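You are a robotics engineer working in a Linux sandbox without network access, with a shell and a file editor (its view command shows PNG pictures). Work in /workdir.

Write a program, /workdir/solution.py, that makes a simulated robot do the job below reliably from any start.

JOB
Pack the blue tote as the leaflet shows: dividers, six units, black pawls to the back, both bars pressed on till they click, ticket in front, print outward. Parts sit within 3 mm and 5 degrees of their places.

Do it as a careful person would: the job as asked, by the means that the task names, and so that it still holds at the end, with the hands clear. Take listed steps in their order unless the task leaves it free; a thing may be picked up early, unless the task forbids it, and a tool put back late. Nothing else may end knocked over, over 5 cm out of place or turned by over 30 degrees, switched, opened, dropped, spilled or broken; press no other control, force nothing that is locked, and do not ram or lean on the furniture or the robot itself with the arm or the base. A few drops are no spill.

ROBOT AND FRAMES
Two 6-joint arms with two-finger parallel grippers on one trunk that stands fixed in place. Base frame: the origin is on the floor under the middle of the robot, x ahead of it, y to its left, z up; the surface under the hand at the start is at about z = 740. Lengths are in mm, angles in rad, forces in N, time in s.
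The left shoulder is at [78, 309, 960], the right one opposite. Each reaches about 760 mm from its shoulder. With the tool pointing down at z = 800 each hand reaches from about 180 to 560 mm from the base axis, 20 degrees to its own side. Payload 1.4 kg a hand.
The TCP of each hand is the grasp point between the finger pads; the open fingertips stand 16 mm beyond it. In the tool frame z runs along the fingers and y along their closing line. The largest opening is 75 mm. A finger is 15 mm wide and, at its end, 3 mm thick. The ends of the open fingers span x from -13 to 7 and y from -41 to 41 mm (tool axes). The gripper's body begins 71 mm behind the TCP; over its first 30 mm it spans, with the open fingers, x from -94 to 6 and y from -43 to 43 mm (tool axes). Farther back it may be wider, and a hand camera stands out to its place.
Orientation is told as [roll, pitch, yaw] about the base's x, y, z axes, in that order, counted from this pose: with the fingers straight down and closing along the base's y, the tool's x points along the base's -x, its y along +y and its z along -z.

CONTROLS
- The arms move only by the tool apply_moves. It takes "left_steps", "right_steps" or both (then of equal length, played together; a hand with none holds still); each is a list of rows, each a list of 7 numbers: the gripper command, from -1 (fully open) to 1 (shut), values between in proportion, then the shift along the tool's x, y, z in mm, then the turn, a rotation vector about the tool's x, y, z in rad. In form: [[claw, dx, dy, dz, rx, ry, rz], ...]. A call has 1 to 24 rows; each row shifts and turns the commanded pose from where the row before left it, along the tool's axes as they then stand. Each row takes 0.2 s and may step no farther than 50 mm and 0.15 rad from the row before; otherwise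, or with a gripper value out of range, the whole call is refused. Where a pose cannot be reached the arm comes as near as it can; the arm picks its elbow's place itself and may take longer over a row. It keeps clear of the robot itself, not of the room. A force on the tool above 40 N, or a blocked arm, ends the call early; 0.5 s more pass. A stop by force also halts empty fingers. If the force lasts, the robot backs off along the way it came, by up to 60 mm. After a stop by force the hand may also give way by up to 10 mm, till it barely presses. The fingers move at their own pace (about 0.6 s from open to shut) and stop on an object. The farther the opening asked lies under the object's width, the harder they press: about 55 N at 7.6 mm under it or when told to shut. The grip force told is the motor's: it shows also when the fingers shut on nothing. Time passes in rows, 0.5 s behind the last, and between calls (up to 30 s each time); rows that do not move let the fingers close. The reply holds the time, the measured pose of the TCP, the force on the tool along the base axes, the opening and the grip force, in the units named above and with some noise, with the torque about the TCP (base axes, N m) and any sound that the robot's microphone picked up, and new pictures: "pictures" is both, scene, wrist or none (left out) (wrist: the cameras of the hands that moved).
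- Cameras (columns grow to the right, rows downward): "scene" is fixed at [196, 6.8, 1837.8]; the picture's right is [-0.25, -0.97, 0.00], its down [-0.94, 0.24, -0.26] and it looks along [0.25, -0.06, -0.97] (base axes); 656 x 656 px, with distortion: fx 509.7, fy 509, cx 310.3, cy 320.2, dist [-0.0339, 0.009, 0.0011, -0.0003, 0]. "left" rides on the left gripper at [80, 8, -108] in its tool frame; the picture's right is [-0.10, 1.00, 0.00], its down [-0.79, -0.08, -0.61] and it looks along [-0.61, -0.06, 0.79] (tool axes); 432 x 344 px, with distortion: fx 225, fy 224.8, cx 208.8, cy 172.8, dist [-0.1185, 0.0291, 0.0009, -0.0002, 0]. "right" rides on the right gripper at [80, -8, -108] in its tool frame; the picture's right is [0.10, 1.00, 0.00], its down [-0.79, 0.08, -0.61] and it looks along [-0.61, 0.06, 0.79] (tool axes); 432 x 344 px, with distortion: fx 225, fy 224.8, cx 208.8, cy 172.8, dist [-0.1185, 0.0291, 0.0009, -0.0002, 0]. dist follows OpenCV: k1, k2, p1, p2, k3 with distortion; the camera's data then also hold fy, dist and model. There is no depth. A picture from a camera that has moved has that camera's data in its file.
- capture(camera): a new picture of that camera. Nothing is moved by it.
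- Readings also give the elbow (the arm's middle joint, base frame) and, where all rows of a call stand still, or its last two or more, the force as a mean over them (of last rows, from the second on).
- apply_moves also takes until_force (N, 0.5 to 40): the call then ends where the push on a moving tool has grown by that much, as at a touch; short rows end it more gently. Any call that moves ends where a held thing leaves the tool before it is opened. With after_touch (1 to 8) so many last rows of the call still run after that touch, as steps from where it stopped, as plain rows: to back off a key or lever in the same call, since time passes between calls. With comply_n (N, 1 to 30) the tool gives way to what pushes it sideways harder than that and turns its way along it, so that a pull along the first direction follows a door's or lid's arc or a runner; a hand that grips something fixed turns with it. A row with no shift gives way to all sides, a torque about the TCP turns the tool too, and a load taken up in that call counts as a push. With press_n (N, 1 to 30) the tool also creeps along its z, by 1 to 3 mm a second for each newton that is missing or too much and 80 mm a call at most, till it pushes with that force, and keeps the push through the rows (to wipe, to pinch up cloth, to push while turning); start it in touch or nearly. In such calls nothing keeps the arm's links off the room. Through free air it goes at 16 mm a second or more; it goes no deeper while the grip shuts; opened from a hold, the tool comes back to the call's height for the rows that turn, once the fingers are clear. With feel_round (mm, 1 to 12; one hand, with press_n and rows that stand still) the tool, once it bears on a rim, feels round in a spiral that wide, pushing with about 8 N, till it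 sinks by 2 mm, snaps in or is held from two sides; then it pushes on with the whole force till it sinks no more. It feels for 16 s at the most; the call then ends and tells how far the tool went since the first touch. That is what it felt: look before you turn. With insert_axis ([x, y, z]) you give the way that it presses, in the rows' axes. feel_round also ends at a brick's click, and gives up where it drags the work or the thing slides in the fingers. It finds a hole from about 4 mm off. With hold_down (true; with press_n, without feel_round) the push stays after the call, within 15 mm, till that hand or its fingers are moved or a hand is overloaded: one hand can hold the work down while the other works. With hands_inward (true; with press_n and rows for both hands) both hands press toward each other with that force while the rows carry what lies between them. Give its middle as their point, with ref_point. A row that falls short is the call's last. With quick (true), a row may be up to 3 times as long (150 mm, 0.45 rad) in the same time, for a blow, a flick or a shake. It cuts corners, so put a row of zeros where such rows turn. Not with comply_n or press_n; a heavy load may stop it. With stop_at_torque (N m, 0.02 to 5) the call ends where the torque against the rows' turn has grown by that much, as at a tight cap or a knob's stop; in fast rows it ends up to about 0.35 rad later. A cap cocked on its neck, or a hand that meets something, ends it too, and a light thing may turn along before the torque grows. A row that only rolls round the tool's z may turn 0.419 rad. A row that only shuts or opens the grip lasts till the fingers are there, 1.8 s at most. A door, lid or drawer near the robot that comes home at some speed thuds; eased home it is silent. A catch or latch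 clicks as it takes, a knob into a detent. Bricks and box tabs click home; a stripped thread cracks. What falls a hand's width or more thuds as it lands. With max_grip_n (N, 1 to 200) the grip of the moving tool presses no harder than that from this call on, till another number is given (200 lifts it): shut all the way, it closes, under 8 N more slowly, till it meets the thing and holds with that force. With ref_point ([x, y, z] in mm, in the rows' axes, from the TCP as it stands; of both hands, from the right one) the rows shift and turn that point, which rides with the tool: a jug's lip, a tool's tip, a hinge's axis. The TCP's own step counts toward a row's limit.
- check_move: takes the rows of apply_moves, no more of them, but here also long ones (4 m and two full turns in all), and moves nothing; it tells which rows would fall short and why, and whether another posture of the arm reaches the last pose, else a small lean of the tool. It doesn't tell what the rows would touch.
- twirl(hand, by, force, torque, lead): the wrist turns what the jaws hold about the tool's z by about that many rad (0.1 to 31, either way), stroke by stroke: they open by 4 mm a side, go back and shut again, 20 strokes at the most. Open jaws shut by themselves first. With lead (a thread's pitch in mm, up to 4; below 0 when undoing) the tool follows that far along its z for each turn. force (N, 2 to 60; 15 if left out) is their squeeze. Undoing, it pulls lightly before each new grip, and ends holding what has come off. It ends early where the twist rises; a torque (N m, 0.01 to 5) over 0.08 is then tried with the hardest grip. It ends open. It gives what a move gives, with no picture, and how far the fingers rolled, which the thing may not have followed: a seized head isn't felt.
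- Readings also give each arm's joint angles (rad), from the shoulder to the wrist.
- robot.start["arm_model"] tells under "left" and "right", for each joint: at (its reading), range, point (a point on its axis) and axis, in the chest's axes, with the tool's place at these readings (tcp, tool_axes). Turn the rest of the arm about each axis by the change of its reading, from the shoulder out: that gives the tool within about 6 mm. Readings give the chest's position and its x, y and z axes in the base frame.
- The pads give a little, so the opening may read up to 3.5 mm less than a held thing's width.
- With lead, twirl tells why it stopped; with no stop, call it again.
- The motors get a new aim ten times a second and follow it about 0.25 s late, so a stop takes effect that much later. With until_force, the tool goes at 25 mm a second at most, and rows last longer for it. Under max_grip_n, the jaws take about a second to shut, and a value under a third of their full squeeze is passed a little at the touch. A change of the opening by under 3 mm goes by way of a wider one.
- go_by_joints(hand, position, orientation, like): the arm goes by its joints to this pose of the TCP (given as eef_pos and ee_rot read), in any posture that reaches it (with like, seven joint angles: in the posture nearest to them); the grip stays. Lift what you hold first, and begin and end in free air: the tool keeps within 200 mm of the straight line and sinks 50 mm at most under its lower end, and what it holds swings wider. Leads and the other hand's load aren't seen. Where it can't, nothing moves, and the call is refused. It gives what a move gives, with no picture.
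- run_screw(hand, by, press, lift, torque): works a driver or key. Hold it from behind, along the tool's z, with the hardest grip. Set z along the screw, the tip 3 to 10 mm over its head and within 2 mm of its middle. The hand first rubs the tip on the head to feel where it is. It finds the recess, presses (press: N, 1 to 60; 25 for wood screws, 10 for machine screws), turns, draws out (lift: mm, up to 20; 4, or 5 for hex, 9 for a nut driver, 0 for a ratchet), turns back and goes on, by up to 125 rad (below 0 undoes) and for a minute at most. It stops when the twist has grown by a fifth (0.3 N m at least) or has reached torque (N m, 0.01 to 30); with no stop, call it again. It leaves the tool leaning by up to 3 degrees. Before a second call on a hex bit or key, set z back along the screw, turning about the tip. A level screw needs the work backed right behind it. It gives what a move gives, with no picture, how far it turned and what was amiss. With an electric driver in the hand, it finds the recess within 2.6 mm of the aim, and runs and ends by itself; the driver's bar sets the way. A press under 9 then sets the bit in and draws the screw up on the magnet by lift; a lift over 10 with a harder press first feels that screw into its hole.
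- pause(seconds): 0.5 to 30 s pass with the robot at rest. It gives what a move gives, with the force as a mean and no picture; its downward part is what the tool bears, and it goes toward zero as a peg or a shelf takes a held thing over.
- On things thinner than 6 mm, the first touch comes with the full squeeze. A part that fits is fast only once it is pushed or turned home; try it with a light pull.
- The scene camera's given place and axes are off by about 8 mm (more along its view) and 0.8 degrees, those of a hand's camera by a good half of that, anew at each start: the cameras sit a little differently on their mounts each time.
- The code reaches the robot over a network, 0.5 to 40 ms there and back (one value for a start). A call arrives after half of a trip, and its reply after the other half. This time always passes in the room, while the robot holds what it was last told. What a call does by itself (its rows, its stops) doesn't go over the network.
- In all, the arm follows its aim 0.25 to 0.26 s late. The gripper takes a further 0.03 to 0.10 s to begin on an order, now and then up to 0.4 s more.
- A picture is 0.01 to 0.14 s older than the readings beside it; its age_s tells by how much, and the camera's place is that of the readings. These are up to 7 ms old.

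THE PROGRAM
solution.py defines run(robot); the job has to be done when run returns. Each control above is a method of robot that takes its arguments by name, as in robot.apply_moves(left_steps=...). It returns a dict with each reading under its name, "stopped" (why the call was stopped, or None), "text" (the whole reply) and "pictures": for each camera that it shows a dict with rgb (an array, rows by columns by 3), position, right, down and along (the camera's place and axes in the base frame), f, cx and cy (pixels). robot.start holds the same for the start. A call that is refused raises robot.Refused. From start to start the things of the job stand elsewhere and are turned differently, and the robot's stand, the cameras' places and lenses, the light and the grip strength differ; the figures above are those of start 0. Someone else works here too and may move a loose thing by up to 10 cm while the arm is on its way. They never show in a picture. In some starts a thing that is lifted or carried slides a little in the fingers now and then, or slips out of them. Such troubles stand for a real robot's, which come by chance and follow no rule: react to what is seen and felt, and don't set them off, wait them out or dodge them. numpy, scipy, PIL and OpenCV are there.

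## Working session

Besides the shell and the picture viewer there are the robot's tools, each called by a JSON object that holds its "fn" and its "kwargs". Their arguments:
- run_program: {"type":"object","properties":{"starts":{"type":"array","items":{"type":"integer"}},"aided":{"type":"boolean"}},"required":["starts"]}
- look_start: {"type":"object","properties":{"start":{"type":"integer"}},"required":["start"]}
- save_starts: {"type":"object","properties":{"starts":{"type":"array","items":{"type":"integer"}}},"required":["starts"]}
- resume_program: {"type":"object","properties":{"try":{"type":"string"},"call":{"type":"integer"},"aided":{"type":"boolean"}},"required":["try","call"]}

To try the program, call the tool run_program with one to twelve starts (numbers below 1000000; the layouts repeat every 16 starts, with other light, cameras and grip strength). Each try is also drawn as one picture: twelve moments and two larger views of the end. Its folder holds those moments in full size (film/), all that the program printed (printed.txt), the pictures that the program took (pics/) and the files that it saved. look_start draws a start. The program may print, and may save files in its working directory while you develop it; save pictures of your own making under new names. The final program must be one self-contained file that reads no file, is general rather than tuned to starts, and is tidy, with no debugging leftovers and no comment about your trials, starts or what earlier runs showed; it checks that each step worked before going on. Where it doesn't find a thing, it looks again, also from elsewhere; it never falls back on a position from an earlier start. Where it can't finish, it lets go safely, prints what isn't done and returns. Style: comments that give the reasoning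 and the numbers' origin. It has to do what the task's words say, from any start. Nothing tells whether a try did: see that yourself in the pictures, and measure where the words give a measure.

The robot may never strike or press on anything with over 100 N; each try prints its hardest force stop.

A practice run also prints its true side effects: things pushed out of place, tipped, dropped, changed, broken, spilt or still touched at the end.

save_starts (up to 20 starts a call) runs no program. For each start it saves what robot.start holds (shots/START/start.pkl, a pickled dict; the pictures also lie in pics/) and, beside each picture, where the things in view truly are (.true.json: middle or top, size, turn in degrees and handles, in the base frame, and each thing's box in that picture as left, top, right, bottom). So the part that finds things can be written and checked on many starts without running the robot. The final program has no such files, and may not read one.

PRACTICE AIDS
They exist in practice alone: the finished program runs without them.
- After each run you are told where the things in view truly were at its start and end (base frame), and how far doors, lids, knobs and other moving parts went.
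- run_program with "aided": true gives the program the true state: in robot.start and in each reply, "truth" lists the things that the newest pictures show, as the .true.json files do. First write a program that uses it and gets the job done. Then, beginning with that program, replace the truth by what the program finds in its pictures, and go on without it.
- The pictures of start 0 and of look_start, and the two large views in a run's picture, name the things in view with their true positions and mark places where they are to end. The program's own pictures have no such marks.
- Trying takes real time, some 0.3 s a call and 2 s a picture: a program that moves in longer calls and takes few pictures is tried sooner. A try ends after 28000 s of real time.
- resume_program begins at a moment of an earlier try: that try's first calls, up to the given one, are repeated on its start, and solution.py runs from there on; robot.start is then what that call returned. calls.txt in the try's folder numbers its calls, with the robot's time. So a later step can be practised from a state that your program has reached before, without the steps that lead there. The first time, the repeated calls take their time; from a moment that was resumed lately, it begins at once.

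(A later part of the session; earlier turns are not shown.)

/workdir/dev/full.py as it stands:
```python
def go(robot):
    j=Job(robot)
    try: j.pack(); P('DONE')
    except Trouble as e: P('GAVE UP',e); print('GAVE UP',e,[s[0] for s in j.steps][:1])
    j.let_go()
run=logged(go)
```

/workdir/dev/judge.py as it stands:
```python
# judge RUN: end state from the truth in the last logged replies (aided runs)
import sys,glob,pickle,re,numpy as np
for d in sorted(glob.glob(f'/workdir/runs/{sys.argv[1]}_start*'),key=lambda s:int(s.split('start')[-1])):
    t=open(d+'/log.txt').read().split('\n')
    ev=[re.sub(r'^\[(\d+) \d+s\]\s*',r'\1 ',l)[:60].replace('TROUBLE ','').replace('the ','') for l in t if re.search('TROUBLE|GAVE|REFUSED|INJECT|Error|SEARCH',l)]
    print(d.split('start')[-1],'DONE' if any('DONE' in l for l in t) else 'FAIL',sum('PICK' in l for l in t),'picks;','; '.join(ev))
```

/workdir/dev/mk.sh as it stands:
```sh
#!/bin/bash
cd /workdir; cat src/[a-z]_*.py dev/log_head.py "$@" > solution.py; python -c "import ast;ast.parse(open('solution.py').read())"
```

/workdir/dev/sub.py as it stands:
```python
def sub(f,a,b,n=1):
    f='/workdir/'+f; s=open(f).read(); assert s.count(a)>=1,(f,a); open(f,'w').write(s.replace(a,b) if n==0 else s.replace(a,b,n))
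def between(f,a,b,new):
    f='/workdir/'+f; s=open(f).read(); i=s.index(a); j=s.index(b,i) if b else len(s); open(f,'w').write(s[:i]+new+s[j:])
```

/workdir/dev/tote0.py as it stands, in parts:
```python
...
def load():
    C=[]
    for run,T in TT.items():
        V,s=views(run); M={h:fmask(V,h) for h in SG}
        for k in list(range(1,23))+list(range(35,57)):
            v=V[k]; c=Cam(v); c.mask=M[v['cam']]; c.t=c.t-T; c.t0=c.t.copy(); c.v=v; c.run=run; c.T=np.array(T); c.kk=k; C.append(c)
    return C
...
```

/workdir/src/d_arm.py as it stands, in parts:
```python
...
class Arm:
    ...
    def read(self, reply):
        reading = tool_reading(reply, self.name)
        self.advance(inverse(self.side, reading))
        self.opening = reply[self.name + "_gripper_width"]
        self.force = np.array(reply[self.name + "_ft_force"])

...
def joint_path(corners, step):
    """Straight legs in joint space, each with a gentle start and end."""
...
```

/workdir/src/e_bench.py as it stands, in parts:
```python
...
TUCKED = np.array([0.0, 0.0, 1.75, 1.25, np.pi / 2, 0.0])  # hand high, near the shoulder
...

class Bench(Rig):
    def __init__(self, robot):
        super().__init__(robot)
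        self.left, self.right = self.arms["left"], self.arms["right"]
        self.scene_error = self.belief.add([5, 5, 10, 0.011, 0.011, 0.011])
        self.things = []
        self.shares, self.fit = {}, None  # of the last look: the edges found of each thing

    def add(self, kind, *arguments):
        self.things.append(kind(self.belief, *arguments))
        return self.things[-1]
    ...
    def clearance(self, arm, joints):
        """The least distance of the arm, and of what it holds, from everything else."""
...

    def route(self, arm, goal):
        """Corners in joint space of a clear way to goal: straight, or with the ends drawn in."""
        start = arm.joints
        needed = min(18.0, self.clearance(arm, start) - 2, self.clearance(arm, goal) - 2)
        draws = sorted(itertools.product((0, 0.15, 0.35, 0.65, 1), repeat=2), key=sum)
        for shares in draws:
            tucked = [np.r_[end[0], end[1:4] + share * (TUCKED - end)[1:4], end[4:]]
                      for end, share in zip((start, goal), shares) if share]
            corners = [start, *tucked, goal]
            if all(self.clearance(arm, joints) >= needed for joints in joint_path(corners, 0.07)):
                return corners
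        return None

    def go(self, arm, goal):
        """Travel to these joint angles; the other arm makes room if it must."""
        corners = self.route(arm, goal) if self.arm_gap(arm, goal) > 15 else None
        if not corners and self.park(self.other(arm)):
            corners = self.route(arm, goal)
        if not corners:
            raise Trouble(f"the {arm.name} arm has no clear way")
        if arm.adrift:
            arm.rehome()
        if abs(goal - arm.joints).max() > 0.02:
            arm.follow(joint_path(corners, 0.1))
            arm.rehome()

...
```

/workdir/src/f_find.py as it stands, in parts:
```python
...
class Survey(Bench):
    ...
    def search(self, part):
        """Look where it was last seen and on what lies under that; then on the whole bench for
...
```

```bash
cd /workdir; cat src/c_vision.py
```

```text
# ----------------------------------------------------------------------------
# Seeing: fit the shapes' edges to a picture and update the belief
# ----------------------------------------------------------------------------


class Thing:
    """A rigid thing that stands in the room or rides with a carrier: a hand or the tote."""

    def __init__(self, belief, name, shape):
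        self.belief, self.name, self.shape = belief, name, shape
        self.block = belief.add(np.zeros(6))
        self.carrier, self.nominal = None, None

    def put(self, frame, sigmas, carrier=None):
        """Forget the pose and start from frame, given in the room. The sigmas (mm and rad)
        count along the carrier's axes."""
        self.carrier = carrier
        self.nominal = inv(carrier.locate()[0]) @ frame if carrier else frame
        self.belief.reset(self.block, np.array(sigmas, float))

    def unsettle(self, sigmas):
        """It may have shifted and turned by so much: in a hand, about the fingertips."""
        lever = self.nominal[:3, 3] - (0, 0, 8) if isinstance(self.carrier, Arm) else np.zeros(3)
        spread = np.diag(np.array(sigmas, float))
        spread[:3, 3:] = np.cross(spread[3:, 3:], lever).T
        self.belief.cov[self.block, self.block] += spread @ spread.T

    def locate(self):
        parent, motion = self.carrier.locate() if self.carrier else (np.eye(4), None)
        return self.belief.frame(parent, motion, self.nominal, self.block)

    @property
    def frame(self):
        return self.locate()[0]


class View:
    """One picture with its lens, and a function that locates its camera."""

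    hands = None  # (shape, frame) of the hands' parts, once the arms have moved on

    def __init__(self, picture, locate):
        self.image = picture["rgb"].astype(np.float32)
        self.focal = np.array([picture["f"], picture.get("fy", picture["f"])])
        self.centre = np.array([picture["cx"], picture["cy"]])
        self.dist = np.array(picture.get("dist", np.zeros(5)), float)
        self.locate = locate

    def pixels(self, local):
        """Pixels of points given in the camera's frame (OpenCV's lens model)."""
        x, y = np.moveaxis(local[..., :2] / np.maximum(local[..., 2:], 1e-3), -1, 0)
        k1, k2, p1, p2, k3 = self.dist
        r = np.minimum(x * x + y * y, 4.0)
        gain = 1 + r * (k1 + r * (k2 + r * k3))
        bent = [x * gain + 2 * p1 * x * y + p2 * (r + 2 * x * x),
                y * gain + 2 * p2 * x * y + p1 * (r + 2 * y * y)]
        return np.stack(bent, -1) * self.focal + self.centre

    def project(self, points):
        return self.pixels(place(inv(self.locate()[0]), points))

    def inside(self, pixels, border=3):
        size = np.array(self.image.shape[1::-1])
        return ((pixels > border) & (pixels < size - 1 - border)).all(-1)

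    def sample(self, pixels):
        maps = pixels.astype(np.float32).reshape(len(pixels), -1, 2)
        colours = cv2.remap(self.image, maps, None, cv2.INTER_CUBIC,
                            borderMode=cv2.BORDER_REPLICATE)
        return colours.reshape(pixels.shape[:-1] + (3,))


def camera_pose(picture):
    axes = np.array([picture["right"], picture["down"], picture["along"]], float).T
    return pose(picture["position"], Rotation.from_matrix(axes).as_matrix())


def trace_all(bodies, origin, rays):
    """Shape.trace over (shape, frame) pairs, with the table's wood under them all."""
    depth = np.where(rays[:, 2] < 0, (TABLE_Z - 1 - origin[2]) / (rays[:, 2] - 1e-9), np.inf)
    material = np.where(rays[:, 2] < 0, MATERIAL["wood"], MATERIAL["other"])
    top, owner = np.zeros(len(rays), bool), np.full(len(rays), -1)
    for k, (shape, frame) in enumerate(bodies):
        hit = shape.trace(place(inv(frame), origin), rays @ frame[:3, :3])
        nearer = hit[0] < depth
        depth[nearer], material[nearer], top[nearer] = (part[nearer] for part in hit)
        owner[nearer] = k
    return depth, material, top, owner


STEP = 0.5  # px between the values of a profile across an edge


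class Edges:
    """The visible edge samples of some things in one view, and the picture across each."""

    def __init__(self, view, things, hiding):
        self.view, self.things = view, things
        camera = view.locate()[0]
        origin = camera[:3, 3]
        frames = [thing.frame for thing in things]
        self.owner = np.concatenate([np.full(len(t.shape.points), k) for k, t in enumerate(things)])
        self.local = np.concatenate([t.shape.points for t in things])
        self.weights = np.concatenate([t.shape.weights for t in things])
        points = np.concatenate([place(f, t.shape.points) for f, t in zip(frames, things)])
        tangents = np.concatenate([t.shape.tangents @ f[:3, :3].T for f, t in zip(frames, things)])
        seen_from = place(inv(camera), points)
        across = np.cross(unit_vectors(points - origin), tangents)
        # An edge that points nearly at the camera has no clear direction in the picture.
        keep = np.nonzero((seen_from[:, 2] > 25) & view.inside(view.pixels(seen_from))
                          & (np.linalg.norm(across, axis=1) > 0.25))[0]
        points, tangents = points[keep], tangents[keep]
        across = unit_vectors(across[keep]) * seen_from[keep, 2:] / view.focal[0]  # one pixel

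        # What lies on the edge, and 1.5 and 3.5 px to each side of it?
        rays = np.concatenate([points + k * across for k in (-1.5, 0, 1.5, -3.5, 3.5)]) - origin
        bodies = [(t.shape, f) for t, f in zip(things, frames)] + hiding
        depth, material, top, body = (part.reshape(5, -1) for part in trace_all(bodies, origin, rays))
        ahead = (1 - depth) * np.linalg.norm(points - origin, axis=1)  # mm in front of the edge
        own = body == self.owner[keep]
        clear = (ahead[1] < 1.5) & ((ahead < 8) | own).all(0) & (own[0] | own[2])
        # A faint edge within one colour is drowned by a change of colour close by.
        clear &= (material[0] != material[2]) | (material[3:] == material[0]).all(0)
        swap = (own[2] & ~own[0]) | (own[2] & (ahead[2] > ahead[0]))
        rows = np.arange(len(keep))
        inner, outer = np.where(swap, 2, 0), np.where(swap, 0, 2)
        self.choose_cues(material[inner, rows][clear], material[outer, rows][clear],
                         top[inner, rows][clear], top[outer, rows][clear])
        keep, points = keep[clear], points[clear]
        self.owner, self.local, self.weights = self.owner[keep], self.local[keep], self.weights[keep]
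        self.pixels = view.project(points)
        self.along = unit_vectors(view.project(points + 0.1 * tangents[clear]) - self.pixels)
        outward = view.project(points + np.where(swap, -1, 1)[clear, None] * across[clear]) - self.pixels
        self.normal = unit_vectors(outward - self.along * (outward * self.along).sum(1, keepdims=True))

    def choose_cues(self, inner, outer, inner_top, outer_top):
        """Between unlike hues, use the colour mix that is blind to the shading of the inner
        side. Between like hues use brightness, with its sign where that is known."""
        a, b = unit_vectors(RGB[inner]), unit_vectors(RGB[outer])
        alike = (a * b).sum(1, keepdims=True)
        # Yellow is so bright that it is better told from the other side, in light or shade.
        blind = np.where((inner == MATERIAL["yellow"])[:, None], b * alike - a, b - a * alike)
        self.by_hue = np.linalg.norm(blind, axis=1) > 0.15
        self.by_hue &= (inner != MATERIAL["black"]) & (outer != MATERIAL["black"])
        self.mix = np.where(self.by_hue[:, None], unit_vectors(blind), a)
        ratio = np.log(RGB[outer].sum(1) / RGB[inner].sum(1))
        lit_from_above = (inner == outer) * (1.0 * outer_top - inner_top)
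        self.sign = np.where(self.by_hue, 1, np.where(abs(ratio) > 0.5, np.sign(ratio), lit_from_above))

    def predict(self):
        """Each sample's offset from where its profile was taken, and its slope by the unknowns."""
        camera, camera_motion = self.view.locate()
        back = inv(camera)
        offsets = np.zeros(len(self.owner))
        slopes = np.zeros((len(self.owner), camera_motion.shape[1]))
        for k, thing in enumerate(self.things):
            mine = self.owner == k
            frame, motion = thing.locate()
            points = place(frame, self.local[mine])
            probes = place(back, points + 0.05 * np.r_[np.zeros((1, 3)), np.eye(3)][:, None])
            across = ((self.view.pixels(probes) - self.pixels[mine]) * self.normal[mine]).sum(-1)
            gradient = (across[1:] - across[0]).T / 0.05
            offsets[mine] = across[0]
            slopes[mine] = np.c_[gradient, np.cross(points, gradient)] @ (motion - camera_motion)
        return offsets, slopes

    def profiles(self, offsets):
        """At these offsets (px) across each edge: a score (0 to 1) of how much the place
        looks like the edge, and the plain gradient, whose peak gives its place."""
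        middle = self.pixels[:, None] + offsets[:, None] * self.normal[:, None]
        colours = np.mean([self.view.sample(middle + k * self.along[:, None]) for k in (-1.2, 0, 1.2)], 0)
        channel = (colours * self.mix[:, None]).sum(-1)
        bright = np.linalg.norm(colours, axis=-1) + 30
        cue = np.where(self.by_hue[:, None], channel / bright / 0.04, np.log(bright) / 0.07)
        score, slope = (
            np.where(self.sign[:, None] == 0, abs(change), change * self.sign[:, None])
            for change in (gaussian_filter1d(values, 0.8 / STEP, order=1, mode="nearest") / STEP
                           for values in (cue, channel)))
        peak = np.zeros(score.shape, bool)
        peak[:, 1:-1] = (slope[:, 1:-1] >= slope[:, :-2]) & (slope[:, 1:-1] > slope[:, 2:])
        return np.tanh(np.maximum(score, 0)) * (self.view.inside(middle, 1) & peak & (slope > 1.0)), slope


EDGE_SIGMA = 0.6  # px: with it a whole edge errs by 0.35 px, as rounded rims do
SURE = 0.65  # a rating; right fits find 0.7 to 0.9 of the edges, half-right ones under 0.6


class Fit:
    """One try to fit things to some views. The belief's mean is prior + root @ draw."""

    def __init__(self, belief, views, things, hiding, root, rng):
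        prior = belief.mean.copy()
        self.things, self.draw, self.shares, self.rating = things, np.zeros(len(prior)), {}, 0.0
        for scale in (np.inf, 5.0, 0.0, 0.0):  # px; edges are chosen anew after each stage
            belief.mean = prior + root @ self.draw
            self.edges = [Edges(view, things, hiding(view)) for view in views]
            self.edges = [edges for edges in self.edges if len(edges.owner) >= 8]
            if not self.edges:
                self.shares = {}
                break
            self.owner, self.weights, self.by_hue = self.gather(lambda e: (e.owner, e.weights, e.by_hue))
            spread = self.gather(Edges.predict)[1] @ root
            doubt = np.percentile(np.linalg.norm(spread, axis=1), 90)
            if scale == np.inf:
                self.doubt = doubt
            if scale and doubt > 0.8:
                self.measure(min(3.5 * min(doubt, scale) + 2, 110))
                axes = np.linalg.svd(spread, full_matrices=False)[2][:6 * len(things)]
                self.draw += axes.T @ self.search(spread @ axes.T, axes @ self.draw, scale, rng)
            else:
                self.measure(4)
            for width in (3.0, 2.0, 2.0, 1.4, 1.4) if scale else (1.4, 1.2, 1.0):
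                belief.mean = prior + root @ self.draw
                self.refine(root, width)
            if doubt <= 0.8 and scale < np.inf:
                break
        belief.mean = prior

    def gather(self, function):
        """The arrays that function gives for each view's edges, joined."""
        return [np.concatenate(arrays) for arrays in zip(*map(function, self.edges))]

    def measure(self, reach):
        self.offsets = np.arange(-np.ceil(reach) - 3, np.ceil(reach) + 3.1, STEP)
        self.score, self.slope = self.gather(lambda edges: edges.profiles(self.offsets))

    def match(self, expected, width):
        """The best edge near each expected offset, and its score."""
        nearness = np.exp(-0.5 * ((self.offsets - expected[:, None]) / width) ** 2)
        best = np.clip((self.score * nearness).argmax(1), 1, len(self.offsets) - 2)
        rows = np.arange(len(best))
        before, at, after = (self.slope[rows, best + k] for k in (-1, 0, 1))
        fraction = np.clip(0.5 * (before - after) / np.minimum(before - 2 * at + after, -1e-6), -1, 1)
        return self.offsets[best] + STEP * fraction, self.score[rows, best]

    def search(self, spread, centre, scale, rng):
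        """The likeliest draw from the prior, sought within some scale of the draw centre,
        at which the profiles were taken. spread turns draws into offsets (px).

        Annealing: draws are rated on blurred scores, and the best are shaken and
        rated again on sharper ones.
        """
        size = np.sqrt(np.mean(spread**2, 0))
        steps = rng.normal(size=(900, len(size))) * np.minimum(1.2, scale / (size + 1e-9))
        steps[0] = 0
        worth = np.where(self.by_hue, 1.0, 0.5) * np.sqrt(self.weights)
        worth *= 60 / worth.sum()  # a full match outweighs any draw that the prior allows
        blur = max(min(size.max(), scale) / 4, 1.0)
        while True:
            cells = blur / STEP
            scores = gaussian_filter1d(maximum_filter1d(self.score, 2 * int(cells) + 1), cells * 0.6)
            index = np.rint((steps @ spread.T - self.offsets[0]) / STEP).astype(int)
            rating = scores[np.arange(len(scores)), np.clip(index, 0, len(self.offsets) - 1)] @ worth
            best = steps[np.argsort(0.5 * ((centre + steps) ** 2).sum(1) - rating)[:45]]
            if blur < 0.6:
                return best[0]
            shake = np.minimum(blur / (size + 1e-9), 0.6) * rng.normal(size=(855, len(size)))
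            steps = np.r_[best, np.repeat(best, 19, 0) + shake * rng.uniform(0.3, 1.2, (855, 1))]
            blur *= 0.75

    def refine(self, root, width):
        """A robust Gauss-Newton step toward the edges found within width (px)."""
        expected, slopes = self.gather(Edges.predict)
        found, score = self.match(expected, width)
        spread, miss = slopes @ root, found - expected
        weights = self.weights * score / EDGE_SIGMA**2 / (1 + (miss / (0.6 * width)) ** 2) ** 2
        self.normal = np.eye(len(self.draw)) + spread.T @ (spread * weights[:, None])
        self.draw = np.linalg.solve(self.normal, spread.T @ (weights * (miss + spread @ self.draw)))
        self.good = (abs(miss) < 1.0) & (score > 0.3)
        self.shares = {}
        for k, thing in enumerate(self.things):
            mine = self.owner == k
            if mine.sum() >= 8:
                self.shares[thing] = np.average(self.good[mine], weights=self.weights[mine])
        # A few edges may fit by chance, so some are counted as missed in any case.
        self.rating = self.good @ self.weights / (self.weights.sum() + 5) - self.draw @ self.draw / 300


def observe(belief, views, things, hiding, accept):
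    """Update the belief from some views, and give the best fit, with the share of edges found
    of each thing that is in view. Nothing changes unless all of those reach the share accept.

    hiding(view) lists the (shape, frame) pairs of all else that may cover an edge.
    """
    rng = np.random.default_rng(0)
    values, vectors = np.linalg.eigh(belief.cov)
    root = vectors * np.sqrt(np.maximum(values, 0))
    fits = [Fit(belief, views, things, hiding, root, rng)]
    while len(fits) < 4 and fits[-1].shares and fits[-1].rating < SURE and fits[0].doubt > 2:
        fits.append(Fit(belief, views, things, hiding, root, rng))
    best = max(fits, key=lambda fit: fit.rating)
    if best.shares and min(best.shares.values()) >= accept:
        belief.mean = belief.mean + root @ best.draw
        belief.cov = root @ np.linalg.solve(best.normal, root.T)
    return best


def sweep(view, shape, height, centre, radius, yaws, bodies):
    """Coarse search for an upright shape whose frame lies at this height: its likeness (up
    to 1) and frame at the best few places within radius of centre, the best first.

    The picture is flattened onto the plane of the shape's middle and correlated with
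    a rendering of the shape at centre, among the other bodies.
    """
    origin, cell = view.locate()[0][:3, 3], 2.0
    middle = np.r_[centre[:2], height + (shape.low[2] + shape.high[2]) / 2]
    size = np.linalg.norm(np.maximum(-shape.low, shape.high)[:2]) + 12
    half, extra = int(size / cell), int(radius / cell)
    steps = cell * np.arange(-half - extra, half + extra + 1)
    points = middle + np.stack(np.meshgrid(steps, steps, [0.0], indexing="ij"), -1)[:, :, 0]
    pixels = view.project(points)
    ground = np.sqrt(np.maximum(view.sample(pixels), 0))  # the root tames highlights
    rays = points[extra:-extra, extra:-extra].reshape(-1, 3) - origin
    likeness = []
    for yaw in yaws:
        _, material, top, owner = trace_all([(shape, flat(*centre[:2], height, yaw))] + bodies, origin, rays)
        colours = np.sqrt(RGB[material] * np.where(top | (owner < 0), 1.0, 0.6)[:, None])
        template = cv2.GaussianBlur(colours.reshape(2 * half + 1, -1, 3).astype(np.float32), (0, 0), 0.8)
        mask = cv2.dilate((owner == 0).reshape(2 * half + 1, -1).astype(np.uint8), np.ones((11, 11)))
        likeness.append(cv2.matchTemplate(ground, template, cv2.TM_CCOEFF_NORMED, mask=mask))
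    likeness = np.nan_to_num(np.array(likeness), posinf=0) * view.inside(pixels[half:-half, half:-half])
    best = likeness.max(0)
    apart = int(min(shape.high[:2] - shape.low[:2]) / cell) | 1
    peaks = np.argwhere((best == cv2.dilate(best, np.ones((apart, apart)))) & (best > 0))
    peaks = sorted(peaks, key=lambda peak: -best[tuple(peak)])[:12]
    return [(best[i, j], flat(*(centre[:2] + cell * (np.array([i, j]) - extra)), height,
                              yaws[likeness[:, i, j].argmax()])) for i, j in peaks]
```

```bash
cd /workdir/dev; cat > ed.py <<'E'
from sub import *
f='src/e_bench.py'
between(f,'    def route(self','    def go(self','''    def route(self, arm, goal):
        """Corners in joint space of a clear way to goal, with the least detour at either end."""
        start = arm.joints
        needed = min(18.0, self.clearance(arm, start) - 2, self.clearance(arm, goal) - 2)
        pairs = itertools.product(enumerate(detours(start)), enumerate(detours(goal)))
        for (_, first), (_, last) in sorted(pairs, key=lambda pair: pair[0][0] + pair[1][0]):
            corners = [start, *first, *last, goal]
            if all(self.clearance(arm, joints) >= needed for joints in joint_path(corners, 0.07)):
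                return corners
        return None

''')
sub(f,'''

class Bench(Rig):''','''

def detours(joints):
    """Corners that get the hand out of the way, the mildest first: none, lifted by the shoulder,
    drawn in. Lifting keeps a load over the table, and its far end does not dip."""
    lifted = [joints - lift * np.eye(6)[1] for lift in (0.07, 0.15)]
    drawn = [np.r_[joints[0], (joints + share * (TUCKED - joints))[1:4], joints[4:]] for share in (0.15, 0.35, 0.65, 1)]
    return [[]] + [[corner] for corner in lifted + drawn]


class Bench(Rig):''')
E
python ed.py; cd ..; dev/mk.sh dev/full.py
```

```text
(no output)
```

{"fn": "run_program", "kwargs": {"starts": [74,90], "aided": true}}

```text
start 74: the program ran to its end; ended at 1095 s after 647 calls; force stops 0; side effects: none; picture: runs/034_start74/film.png
truly, at the start (base frame, mm): long divider middle [540.0, -203.0, 777.0], turned 0.0 degrees; short divider middle [575.0, -127.0, 777.0], turned 0.0 degrees; short divider middle [566.0, -181.0, 777.0], turned -1.0 degrees; finished ratchet unit middle [444.0, 272.0, 767.0], turned 3.0 degrees; finished ratchet unit middle [434.0, 374.0, 767.0], turned -7.0 degrees; finished ratchet unit middle [569.0, 277.0, 767.0], turned -177.0 degrees; finished ratchet unit middle [545.0, 407.0, 767.0], turned -1.0 degrees; finished ratchet unit middle [687.0, 287.0, 767.0], turned 0.0 degrees; finished ratchet unit middle [715.0, 391.0, 767.0], turned 171.0 degrees; lot ticket middle [428.0, -148.0, 789.0], turned -90.0 degrees; yellow stacking bar middle [540.0, -241.0, 753.0], turned -90.0 degrees; yellow stacking bar middle [540.0, -281.0, 753.0], turned -90.0 degrees; folded blue t-shirt middle [418.0, 653.0, 769.0], turned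 -89.0 degrees; folded blue t-shirt middle [425.0, 656.0, 749.0], turned -91.0 degrees; jack board middle [404.0, -667.0, 755.0], turned -90.0 degrees; jack board middle [470.0, -667.0, 755.0], turned -90.0 degrees
truly, at the end (base frame, mm): long divider middle [554.0, 66.0, 769.0], turned 90.0 degrees; short divider middle [554.0, 111.0, 769.0], turned 0.0 degrees; short divider middle [554.0, 22.0, 769.0], turned 0.0 degrees; finished ratchet unit middle [607.0, 64.0, 771.0], turned -179.0 degrees; finished ratchet unit middle [502.0, -24.0, 771.0], turned -180.0 degrees; finished ratchet unit middle [606.0, -24.0, 771.0], turned -179.0 degrees; finished ratchet unit middle [502.0, 64.0, 771.0], turned -179.0 degrees; finished ratchet unit middle [501.0, 155.0, 771.0], turned -179.0 degrees; finished ratchet unit middle [606.0, 155.0, 771.0], turned -179.0 degrees; lot ticket middle [446.0, 66.0, 791.0], turned -90.0 degrees; yellow stacking bar middle [554.0, 155.0, 805.0], turned -90.0 degrees; yellow stacking bar middle [554.0, -23.0, 805.0], turned -90.0 degrees; folded blue t-shirt middle [418.0, 653.0, 769.0], turned -89.0 degrees; folded blue t-shirt middle [425.0, 656.0, 749.0], turned -91.0 degrees; jack board middle [404.0, -667.0, 755.0], turned -90.0 degrees; jack board middle [404.0, -727.0, 755.0], turned -90.0 degrees

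start 90: the program ran to its end; ended at 1094 s after 641 calls; force stops 0; side effects: none; picture: runs/034_start90/film.png
truly, at the start (base frame, mm): long divider middle [540.0, -203.0, 777.0], turned 0.0 degrees; short divider middle [575.0, -127.0, 777.0], turned 0.0 degrees; short divider middle [566.0, -181.0, 777.0], turned -1.0 degrees; finished ratchet unit middle [444.0, 272.0, 767.0], turned 3.0 degrees; finished ratchet unit middle [434.0, 374.0, 767.0], turned -7.0 degrees; finished ratchet unit middle [569.0, 277.0, 767.0], turned -177.0 degrees; finished ratchet unit middle [545.0, 407.0, 767.0], turned -1.0 degrees; finished ratchet unit middle [687.0, 287.0, 767.0], turned 0.0 degrees; finished ratchet unit middle [715.0, 391.0, 767.0], turned 171.0 degrees; lot ticket middle [428.0, -148.0, 789.0], turned -90.0 degrees; yellow stacking bar middle [540.0, -241.0, 753.0], turned -90.0 degrees; yellow stacking bar middle [540.0, -281.0, 753.0], turned -90.0 degrees; folded blue t-shirt middle [418.0, 653.0, 769.0], turned -89.0 degrees; folded blue t-shirt middle [425.0, 656.0, 749.0], turned -91.0 degrees; jack board middle [404.0, -667.0, 755.0], turned -90.0 degrees; jack board middle [470.0, -667.0, 755.0], turned -90.0 degrees
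truly, at the end (base frame, mm): long divider middle [553.0, 65.0, 769.0], turned 90.0 degrees; short divider middle [554.0, 110.0, 769.0], turned 0.0 degrees; short divider middle [553.0, 20.0, 769.0], turned 0.0 degrees; finished ratchet unit middle [606.0, 64.0, 771.0], turned 180.0 degrees; finished ratchet unit middle [499.0, -23.0, 771.0], turned -180.0 degrees; finished ratchet unit middle [602.0, -24.0, 771.0], turned 180.0 degrees; finished ratchet unit middle [500.0, 64.0, 771.0], turned -180.0 degrees; finished ratchet unit middle [501.0, 154.0, 771.0], turned -180.0 degrees; finished ratchet unit middle [605.0, 153.0, 771.0], turned -180.0 degrees; lot ticket middle [445.0, 66.0, 791.0], turned -90.0 degrees; yellow stacking bar middle [553.0, 154.0, 805.0], turned -90.0 degrees; yellow stacking bar middle [553.0, -24.0, 805.0], turned -90.0 degrees; folded blue t-shirt middle [418.0, 653.0, 769.0], turned -89.0 degrees; folded blue t-shirt middle [425.0, 656.0, 749.0], turned -91.0 degrees; jack board middle [404.0, -667.0, 755.0], turned -90.0 degrees; jack board middle [404.0, -727.0, 755.0], turned -90.0 degrees
```

```bash
cd /workdir; python dev/judge.py 034; grep -n "TRUTH unit\|SITS\|PICK.*unit" runs/034_start90/log.txt | cut -c1-190; sed -n 80,120p dev/log_head.py
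```

```text
74 DONE 15 picks; 467 bar does not go in; 485 bar does not go in; 501 bar does not go in; 518 bar does not go in; 533 bar does not go in
90 DONE 16 picks; 121 short divider does not go in
210:[203 348s] PICK left unit [572.8 267.6] 4 tip [ 3.3 -1.9 37.2] lean 40
235:[231 396s] SITS False [ 1.  -2.4  0.1] r[-0.  -0.  -0.1]
236:[231 396s] TRUTH unit [605.0, -27.0, 771.0] 179.0 0 [744.0, 798.0] tote ([552.0, 65.0], -90.0) | est [ 57.3 -91.3   4.1] r[-0.  -0.  -0.1]
237:[231 396s] PICK right unit [606.3 -37. ] -1 tip [ 3.8  0.  37.2] lean 40
262:[259 442s] SITS True [-1.7  0.4 -0.2] r[-0.  -0.  -0.1]
263:[259 442s] TRUTH unit [601.0, -24.0, 771.0] 180.0 0 [744.0, 798.0] tote ([552.0, 65.0], -90.0) | est [ 54.6 -88.5   3.8] r[-0.  -0.  -0.1]
264:[259 442s] PICK left unit [430.3 366.3] 172 tip [ 0.6 -1.7 35.7] lean 25
290:[292 504s] SITS True [-0.5  0.   0. ] r[-0.   0.   0.3]
291:[292 504s] TRUTH unit [499.0, -23.0, 771.0] -180.0 0 [744.0, 798.0] tote ([552.0, 65.0], -90.0) | est [-49.2 -88.9   4. ] r[-0.   0.   0.3]
292:[292 504s] PICK left unit [439.9 263.3] -179 tip [ 0.4 -1.1 33.6] lean 5
317:[323 557s] SITS False [-169.1  206.2   -3.8] r[  0.1   0.  -43.8]
318:[323 557s] TRUTH unit [438.0, 274.0, 767.0] 136.0 0 [740.0, 794.0] tote ([552.0, 65.0], -90.0) | est [-112.8  206.2    0.2] r[  0.1   0.  -43.8]
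319:[323 557s] PICK left unit [441.4 263.3] -45 tip [ 3.  -1.1 36.7] lean 35
344:[350 605s] SITS True [ 0.7 -0.8  0. ] r[ 0.  -0.  -0.2]
345:[350 605s] TRUTH unit [605.0, 63.0, 771.0] -180.0 0 [744.0, 798.0] tote ([552.0, 65.0], -90.0) | est [57.  -0.8  4. ] r[ 0.  -0.  -0.2]
346:[350 605s] PICK left unit [719.3 380. ] -9 tip [ 3.7  3.1 44.5] lean 50
374:[379 652s] SITS False [1.5 2.  0.2] r[ 0.   0.  -0.5]
375:[379 652s] TRUTH unit [606.0, 155.0, 771.0] 179.0 0 [744.0, 798.0] tote ([552.0, 65.0], -90.0) | est [57.8 90.9  4.2] r[ 0.   0.  -0.5]
376:[379 652s] PICK left unit [609.7 146.2] -1 tip [ 2.5 -0.4 36.2] lean 30
401:[404 688s] SITS True [ 0.1 -0.1  0. ] r[ 0.  -0.  -0.1]
402:[404 688s] TRUTH unit [604.0, 153.0, 771.0] -180.0 0 [744.0, 798.0] tote ([552.0, 65.0], -90.0) | est [56.4 88.8  4. ] r[ 0.  -0.  -0.1]
403:[404 688s] PICK left unit [542.  398.2] 177 tip [-0.  -0.3 34.7] lean 15
428:[431 733s] SITS True [-0.6 -0.8  0.1] r[0. 0. 0.]
429:[431 733s] TRUTH unit [499.0, 64.0, 771.0] -179.0 0 [744.0, 798.0] tote ([552.0, 65.0], -90.0) | est [-49.3  -0.8   4.1] r[0. 0. 0.]
430:[431 733s] PICK left unit [682.6 277.3] 179 tip [-3.7 -0.7 37.2] lean 40
462:[469 797s] SITS False [-70.8 219.4  -4. ] r[ -0.1  -0.  134.9]
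463:[469 797s] TRUTH unit [434.0, 371.0, 767.0] -45.0 0 [740.0, 794.0] tote ([552.0, 65.0], -90.0) | est [-119.5  308.3    0. ] r[ -0.1  -0.  134.9]
464:[469 797s] PICK left unit [432.4 364.9] 135 tip [-0.3  0.3 34.1] lean 10
489:[497 846s] SITS True [ 0.  -0.7  0. ] r[ 0.  -0.  -0.1]
490:[497 846s] TRUTH unit [500.0, 154.0, 771.0] -180.0 0 [744.0, 798.0] tote ([552.0, 65.0], -90.0) | est [-48.7  88.2   4. ] r[ 0.  -0.  -0.1]
497:[508 867s] SITS True [-0.4 -1.2  0.5] r[ 0.  -0.   0.4]
498:[508 867s] TRUTH unit [499.0, 64.0, 771.0] -179.0 0 [744.0, 798.0] tote ([552.0, 65.0], -90.0) | est [-49.1  -1.2   4.5] r[ 0.  -0.   0.4]
502:[508 867s] SITS True [ 1.2 -1.5  0.3] r[ 0.  -0.  -0.3]
503:[508 867s] TRUTH unit [605.0, 63.0, 771.0] -180.0 0 [744.0, 798.0] tote ([552.0, 65.0], -90.0) | est [57.5 -1.5  4.3] r[ 0.  -0.  -0.3]
507:[508 867s] SITS True [-2.1 -0.4  0.2] r[-0. -0. -0.]
508:[508 867s] TRUTH unit [601.0, -24.0, 771.0] 180.0 0 [744.0, 798.0] tote ([552.0, 65.0], -90.0) | est [ 54.2 -89.3   4.2] r[-0. -0. -0.]
512:[508 867s] SITS True [0.  0.1 0.8] r[0.  0.  0.1]
513:[508 867s] TRUTH unit [500.0, 154.0, 771.0] -180.0 0 [744.0, 798.0] tote ([552.0, 65.0], -90.0) | est [-48.7  89.    4.8] r[0.  0.  0.1]
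517:[508 867s] SITS True [-0.5  0.3  0.1] r[-0.1  0.   0.6]
518:[508 867s] TRUTH unit [499.0, -23.0, 771.0] -180.0 0 [744.0, 798.0] tote ([552.0, 65.0], -90.0) | est [-49.2 -88.6   4.1] r[-0.1  0.   0.6]
522:[508 867s] SITS True [-0.1 -0.1  0.5] r[ 0. -0. -0.]
523:[508 867s] TRUTH unit [604.0, 153.0, 771.0] -180.0 0 [744.0, 798.0] tote ([552.0, 65.0], -90.0) | est [56.2 88.8  4.5] r[ 0. -0. -0.]
def search(j,part):
    P('SEARCH',part.name,part.last_seen is not None and fmt(part.last_seen))
    try: _search(j,part); P('FOUND',fmt(part.frame)); truth(j,part)
    except Trouble as e:
        P('TRUTHS',[(t['centre'],t['yaw'],t['tilt']) for t in STATE['truth'] if part.name in t['name']])
        raise
Survey.search=search
def snapshot(j):
    name=lambda c:None if c is None else c.name
    return dict(belief=j.belief.copy(),things=[(t.nominal,name(t.carrier),getattr(t,'last_seen',None)) for t in j.things],
        packed={j.things.index(p):g for p,g in j.packed.items()},spots=j.spots,
        arms={n:{k:getattr(a,k) for k in ('command','mount','joints','play','opening','asked_opening','band_error','adrift')} for n,a in j.arms.items()})
_hook(Job,'unit_sits',after=lambda j,r,unit,goal,*a:(P('SITS',r,diff(inv(j.tote.frame)@unit.frame,goal)),truth(j,unit)))
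_hook(Arm,'push',after=lambda a,r,p,f:P('  push',f,a.force))
_hook(Hands,'look_at_load',after=lambda j,r,arm,*a:P('  load',r,fmt(inv(j.tote.frame)@arm.held.frame),'inhand',arm.belief.mean[arm.held.block]*[1,1,1,57,57,57]))
_hook(Survey,'choose',before=lambda *a:QUIET.append(1),after=lambda j,r,v,t,*a:(QUIET.clear(),P('choose',t.name,r,fmt(t.frame) if r else '')))
def logged(go):
    def run(robot):
        robot=Logged(robot); t0=_time.time()
        try: go(robot)
        except Exception: P(_tb.format_exc()); print(_tb.format_exc().strip().split("\n")[-1][-90:])
        finally: robot.save(); P('real',_time.time()-t0,'cpu',_time.process_time())
    return run
def restore(robot,s):
    if isinstance(s,str): s=_pickle.load(open(f'/workdir/dev/snap_{s}.pkl','rb'))
    robot.start=s['start']; j=Job(robot); j.belief.restore(s['belief']); j.spots=s['spots']; j.leg_end=s.get('leg_end')
    who={**j.arms,'tote':j.tote,'rack':j.rack,None:None}
    for t,(nominal,carrier,last) in zip(j.things,s['things']):
        t.nominal,t.carrier,t.last_seen=nominal,who[carrier],last
        if carrier in j.arms: j.arms[carrier].held=t
    j.packed={j.things[k]:g for k,g in s['packed'].items()}
    for n,a in s['arms'].items():
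        for k,v in a.items(): setattr(j.arms[n],k,v)
    return j
def T(name): return [(*[int(v) for v in x['centre']],int(x['yaw']),x['tilt']) for x in STATE['truth'] if name in x['name']]
```

```bash
cd /workdir/runs; cat > /tmp/b.py <<'E'
import re,glob,numpy as np
np.set_printoptions(precision=2,suppress=True,linewidth=170)
rows=[]
for f in sorted(glob.glob('029*/log.txt')+glob.glob('03[1234]*/log.txt')):
    L=open(f).read().split('\n'); lastcall=None
    S=[]
    for a,b in zip(L,L[1:]):
        m=re.search(r'\[(\d+) \d+s\] SITS (\w+) \[(.*?)\] r\[(.*?)\]',a); t=re.search(r'TRUTH unit \[(.*?)\] (\S+) .*tote \(\[(.*?)\], (\S+)\).*est \[(.*?)\]',b)
        if m and t:
            e=np.array(m.group(3).split(),float)[:2]; u=np.array(t.group(1).split(','),float)[:2]; c=np.array(t.group(3).split(','),float); yaw=np.radians(float(t.group(4))+90)
            est=np.array(t.group(5).split(),float)[:2]; goal=est-e-(3.8,0)
            d=u-c; d=np.array([np.cos(yaw)*d[0]+np.sin(yaw)*d[1],-np.sin(yaw)*d[0]+np.cos(yaw)*d[1]])-goal
            if np.abs(e).max()<8 and np.abs(d).max()<9: S.append((f[:12],int(m.group(1)),m.group(2)=='True',*goal,*e,*d))
    calls=[s[1] for s in S]
    rows+=[(s,calls.count(s[1])>2) for s in S]
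for final in (False,True):
    A=np.array([s[3:] for s,fin in rows if fin==final]); ok=np.array([s[2] for s,fin in rows if fin==final])
    print('final' if final else 'after release',len(A),'accepted',ok.sum())
    print(' est mean/sd',A[:,2:4].mean(0),A[:,2:4].std(0),' truth',A[:,4:].mean(0),A[:,4:].std(0),' truth-est',(A[:,4:]-A[:,2:4]).mean(0),(A[:,4:]-A[:,2:4]).std(0))
    n=np.linalg.norm(A[:,2:4],axis=1); print(' est norm >1,1.25,1.5,1.75,2:',[(n>x).sum() for x in (1,1.25,1.5,1.75,2)])
    n=np.linalg.norm(A[ok,4:],axis=1); print(' true norm of accepted >1.5,2,2.5,3:',[(n>x).sum() for x in (1.5,2,2.5,3)])
    for gx in (52.5,-52.5):
        print('  ',gx,[ ((B:=A[(abs(A[:,0]-gx)<3)&(abs(A[:,1]-gy)<3)])[:,4:]-B[:,2:4]).mean(0) for gy in (-88.9,0,88.9)])
for s,fin in rows:
    if fin and np.hypot(*s[7:])>2.2: print(s[0],s[1],np.array(s[3:]))
E
python /tmp/b.py | sed 's/np.int64//g; s/array//g'
```

```text
after release 249 accepted 227
 est mean/sd [ 0.23 -0.27] [0.89 0.89]  truth [ 0.11 -0.12] [1.14 1.08]  truth-est [-0.12  0.16] [0.67 0.58]
 est norm >1,1.25,1.5,1.75,2: [(129), (91), (59), (38), (23)]
 true norm of accepted >1.5,2,2.5,3: [(75), (29), (19), (6)]
   52.5 [([-0.49,  0.24]), ([-0.37,  0.1 ]), ([-0.04,  0.03])]
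   -52.5 [([0.3 , 0.39]), ([-0.05,  0.12]), ([-0.01,  0.05])]
final 222 accepted 221
 est mean/sd [ 0.39 -0.26] [0.95 0.81]  truth [-0.08 -0.07] [1.05 0.94]  truth-est [-0.47  0.19] [0.63 0.57]
 est norm >1,1.25,1.5,1.75,2: [(117), (92), (67), (44), (26)]
 true norm of accepted >1.5,2,2.5,3: [(74), (27), (16), (6)]
   52.5 [([-0.98,  0.53]), ([-0.98,  0.2 ]), ([-0.36, -0.11])]
   -52.5 [([-0.17,  0.42]), ([-0.2 ,  0.22]), ([-0.17, -0.1 ])]
029_start41/ 537 [52.5  0.   0.2  2.  -0.5  3. ]
029_start46/ 514 [-52.5 -88.9   1.4   0.8   2.5   1.9]
029_start47/ 453 [-52.5   88.9    0.9   -1.5    1.01  -1.99]
029_start47/ 453 [52.5  88.9   1.6  -0.8   2.03 -1.84]
029_start50/ 415 [ 52.5 -88.9  -0.9   0.3  -2.5   1.9]
029_start51/ 472 [ 52.5 -88.9   0.2   0.3  -2.5   0.9]
031_start52/ 440 [ 52.5 -88.9   1.8  -1.8   1.5  -2.1]
032_start56/ 409 [52.5  0.  -1.9 -1.5 -2.5 -1. ]
032_start59/ 457 [-52.5 -88.9  -0.2   0.6  -1.5   1.9]
032_start61/ 376 [ 52.5 -88.9  -1.    1.2  -2.5   1.9]
032_start62/ 520 [52.5  0.   0.7  2.3  0.5  3. ]
032_start63/ 425 [-52.5  88.9   2.3   0.8   2.5   0.1]
032_start63/ 425 [-52.5 -88.9   0.7  -0.9   1.5  -2.1]
032_start64/ 522 [-52.5   0.   -0.4   1.2  -1.5   2. ]
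032_start64/ 522 [52.5  0.   0.2  0.9 -1.5  2. ]
032_start73/ 543 [52.5 88.9  1.9  0.1  2.5  0.1]
033_start67/ 518 [ 52.5 -88.9  -0.6  -0.4  -2.5   0.9]
033_start67/ 518 [52.5  0.   0.1  1.5 -1.5  2. ]
033_start68/ 377 [52.5  0.  -0.9  0.5 -2.5  1. ]
033_start70/ 441 [-52.5 -88.9  -1.7   0.6  -2.5   0.9]
034_start90/ 508 [ 52.5 -88.9  -2.1  -0.4  -3.5  -0.1]
```

```bash
cd /workdir; ls shots | head -30 | tr '\n' ' '; ls shots/0 shots/0/pics start0 start0/pics pics | head -40; python - <<'E'
import json
d=json.load(open('/workdir/shots/0/pics/000_scene.true.json'))
d=d if isinstance(d,list) else d[list(d)[0]] if len(d)==1 else d
print(type(d))
for t in (d if isinstance(d,list) else d.items()): print(str(t)[:330])
E
```

```text
0 1 10 100 101 102 103 104 105 106 107 108 109 11 110 111 112 113 114 115 116 117 118 119 12 13 14 15 2 3 pics:

shots/0:
pics
start.pkl

shots/0/pics:
000_left.json
000_left.png
000_left.true.json
000_right.json
000_right.png
000_right.true.json
000_scene.json
000_scene.png
000_scene.true.json

start0:
pics

start0/pics:
000_left.json
000_left.png
000_right.json
000_right.png
000_scene.json
000_scene.png
<class 'dict'>
('time_s', 0.0)
('things', [{'name': 'long divider', 'centre': [540.0, -353.0, 777.0], 'size': [262.0, 3.0, 50.0], 'yaw': 0.0, 'tilt': 0, 'foot_top_z': [752.0, 802.0], 'box': [410, 201, 453, 313]}, {'name': 'short divider', 'centre': [575.0, -277.0, 777.0], 'size': [205.0, 3.0, 50.0], 'yaw': 0.0, 'tilt': 0, 'foot_top_z': [752.0, 802.0], 'box': 
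```

View /workdir/start0/pics/000_scene.png

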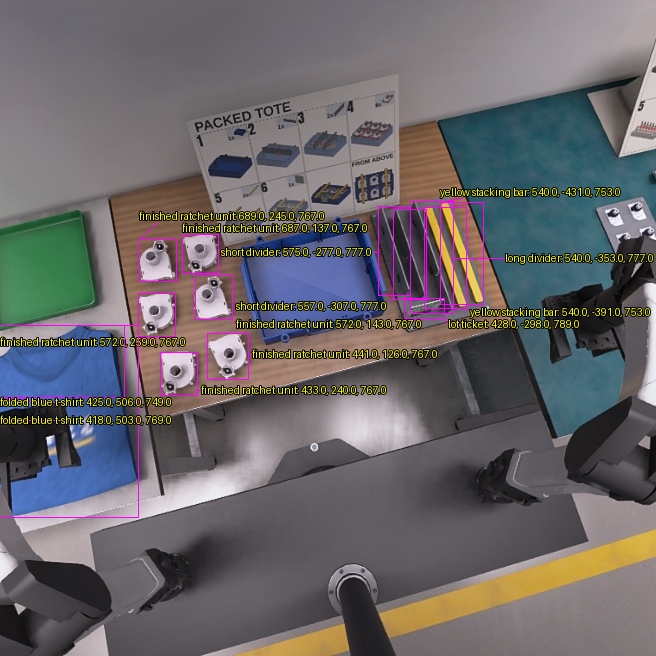

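```bash
cd /workdir/runs; cat > /tmp/c.py <<'E'
import re,glob,numpy as np,sys
np.set_printoptions(precision=2,suppress=True,linewidth=170)
rows=[]
pats=sys.argv[1:] or ['029','03[1234]']
for f in sorted(sum((glob.glob(p+'*/log.txt') for p in pats),[])):
    L=open(f).read().split('\n'); land=None; nl=0
    for a,b in zip(L,L[1:]):
        m=re.search(r'PICK (\w+) unit.*tip \[(.*?)\] lean (-?\d+)',a)
        if m: hand=m.group(1); tip=np.array(m.group(2).split(),float); lean=int(m.group(3)); nl=0
        m=re.search(r'land 3.5 err \[(.*?)\] F \[(.*?)\]',a)
        if m: land=np.array(m.group(1).split(),float).reshape(3,3).mean(0); F=np.array(m.group(2).split(),float); nl+=1
        m=re.search(r'\[(\d+) \d+s\] SITS (\w+) \[(.*?)\] r\[(.*?)\]',a); t=re.search(r'TRUTH unit \[(.*?)\] (\S+) .*tote \(\[(.*?)\], (\S+)\).*est \[(.*?)\]',b)
        if m and t and land is not None:
            e=np.array(m.group(3).split(),float)[:2]; u=np.array(t.group(1).split(','),float)[:2]; c=np.array(t.group(3).split(','),float); yaw=np.radians(float(t.group(4))+90)
            est=np.array(t.group(5).split(),float)[:2]; goal=est-e-(3.8,0)
            d=u-c; d=np.array([np.cos(yaw)*d[0]+np.sin(yaw)*d[1],-np.sin(yaw)*d[0]+np.cos(yaw)*d[1]])-goal
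            if np.abs(e).max()<8 and np.abs(d).max()<9: rows.append((hand=='left',lean,nl,*goal,*land,*e,*d,*tip,*F))
            land=None
A=np.array(rows); left,lean,nl,goal,land,e,d,tip=A[:,0]>0,A[:,1],A[:,2],A[:,3:5],A[:,5:8],A[:,8:10],A[:,10:12],A[:,12:15]
print(len(A),'landings',np.bincount(nl.astype(int)),'left',left.sum())
for name,v in (('land',land),('est',e),('true',d),('est-land',e-land[:,:2]),('true-land',d-land[:,:2]),('true-est',d-e)): print(name,v.mean(0),v.std(0))
# along the hand's heading
head=tip[:,:2]*np.sign(9*np.sin(np.radians(lean))-2)[:,None]; head/=np.linalg.norm(head,axis=1,keepdims=True)+1e-9; side=head[:,::-1]*(-1,1)
for lo,hi in ((-30,5),(5,20),(20,35),(35,61)):
    k=(lean>lo)&(lean<=hi)
    f=lambda v:np.c_[(v*head).sum(1),(v*side).sum(1)][k]
    print(lo,hi,k.sum(),'est-land',f(e-land[:,:2]).mean(0),f(e-land[:,:2]).std(0),'true-est',f(d-e).mean(0),f(d-e).std(0),'land',f(land[:,:2]).mean(0),f(land[:,:2]).std(0))
E
python /tmp/c.py; python - <<'E'
import json
d=json.load(open('/workdir/shots/0/pics/000_scene.true.json'))
for t in d['things']: print({k:v for k,v in t.items() if k!='box'}) if t['name'][:3] in('blu','fin','lot') or 'tote' in t['name'] else 0
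E
grep -h -m1 "tote" 034_start90/pics/*.true.json 2>/dev/null | head -2; python - <<'E'
import pickle
L=[x for x in pickle.load(open('/workdir/runs/034_start90/log.pkl','rb')) if x[0]=='capture']
print([t for t in L[-1][2]['truth'] if 'tote' in t['name']])
E
```

```text
249 landings [  0 240   7   2] left 210
land [-0.05  0.   -0.11] [0.52 0.47 0.64]
est [ 0.19 -0.26] [0.86 0.88]
true [ 0.08 -0.12] [1.14 1.08]
est-land [ 0.24 -0.26] [0.77 0.81]
true-land [ 0.13 -0.12] [1.04 1.02]
true-est [-0.11  0.14] [0.65 0.59]
-30 5 37 est-land [ 0.28 -0.13] [0.62 0.75] true-est [-0.15  0.17] [0.42 0.38] land [ 0.03 -0.05] [0.51 0.6 ]
5 20 71 est-land [0.6  0.17] [0.76 0.69] true-est [-0.08  0.17] [0.51 0.52] land [-0.04 -0.15] [0.47 0.49]
20 35 86 est-land [0.26 0.11] [0.77 0.63] true-est [-0.42  0.13] [0.66 0.54] land [-0.04  0.05] [0.45 0.46]
35 61 55 est-land [ 0.61 -0.11] [0.96 0.81] true-est [-0.33  0.11] [0.74 0.75] land [ 0.15 -0.01] [0.57 0.46]
{'name': 'finished ratchet unit', 'centre': [441.0, 126.0, 767.0], 'size': [90.0, 76.0, 54.0], 'yaw': 11.0, 'tilt': 0, 'foot_top_z': [740.0, 794.0]}
{'name': 'finished ratchet unit', 'centre': [433.0, 240.0, 767.0], 'size': [90.0, 76.0, 54.0], 'yaw': -7.0, 'tilt': 0, 'foot_top_z': [740.0, 794.0]}
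{'name': 'finished ratchet unit', 'centre': [572.0, 143.0, 767.0], 'size': [90.0, 76.0, 54.0], 'yaw': -178.0, 'tilt': 0, 'foot_top_z': [740.0, 794.0]}
{'name': 'finished ratchet unit', 'centre': [572.0, 259.0, 767.0], 'size': [90.0, 76.0, 54.0], 'yaw': 0.0, 'tilt': 0, 'foot_top_z': [740.0, 794.0]}
{'name': 'finished ratchet unit', 'centre': [687.0, 137.0, 767.0], 'size': [90.0, 76.0, 54.0], 'yaw': 0.0, 'tilt': 0, 'foot_top_z': [740.0, 794.0]}
{'name': 'finished ratchet unit', 'centre': [689.0, 245.0, 767.0], 'size': [90.0, 76.0, 54.0], 'yaw': 180.0, 'tilt': 0, 'foot_top_z': [740.0, 794.0]}
{'name': 'lot ticket', 'centre': [428.0, -298.0, 789.0], 'size': [74.0, 2.0, 74.0], 'yaw': -90.0, 'tilt': 0, 'foot_top_z': [752.0, 826.0]}
[{'name': 'blue tote', 'centre': [553.0, 65.0, 772.0], 'size': [290.0, 245.0, 64.0], 'yaw': -90.0, 'tilt': 0, 'foot_top_z': [740.0, 804.0]}]
```

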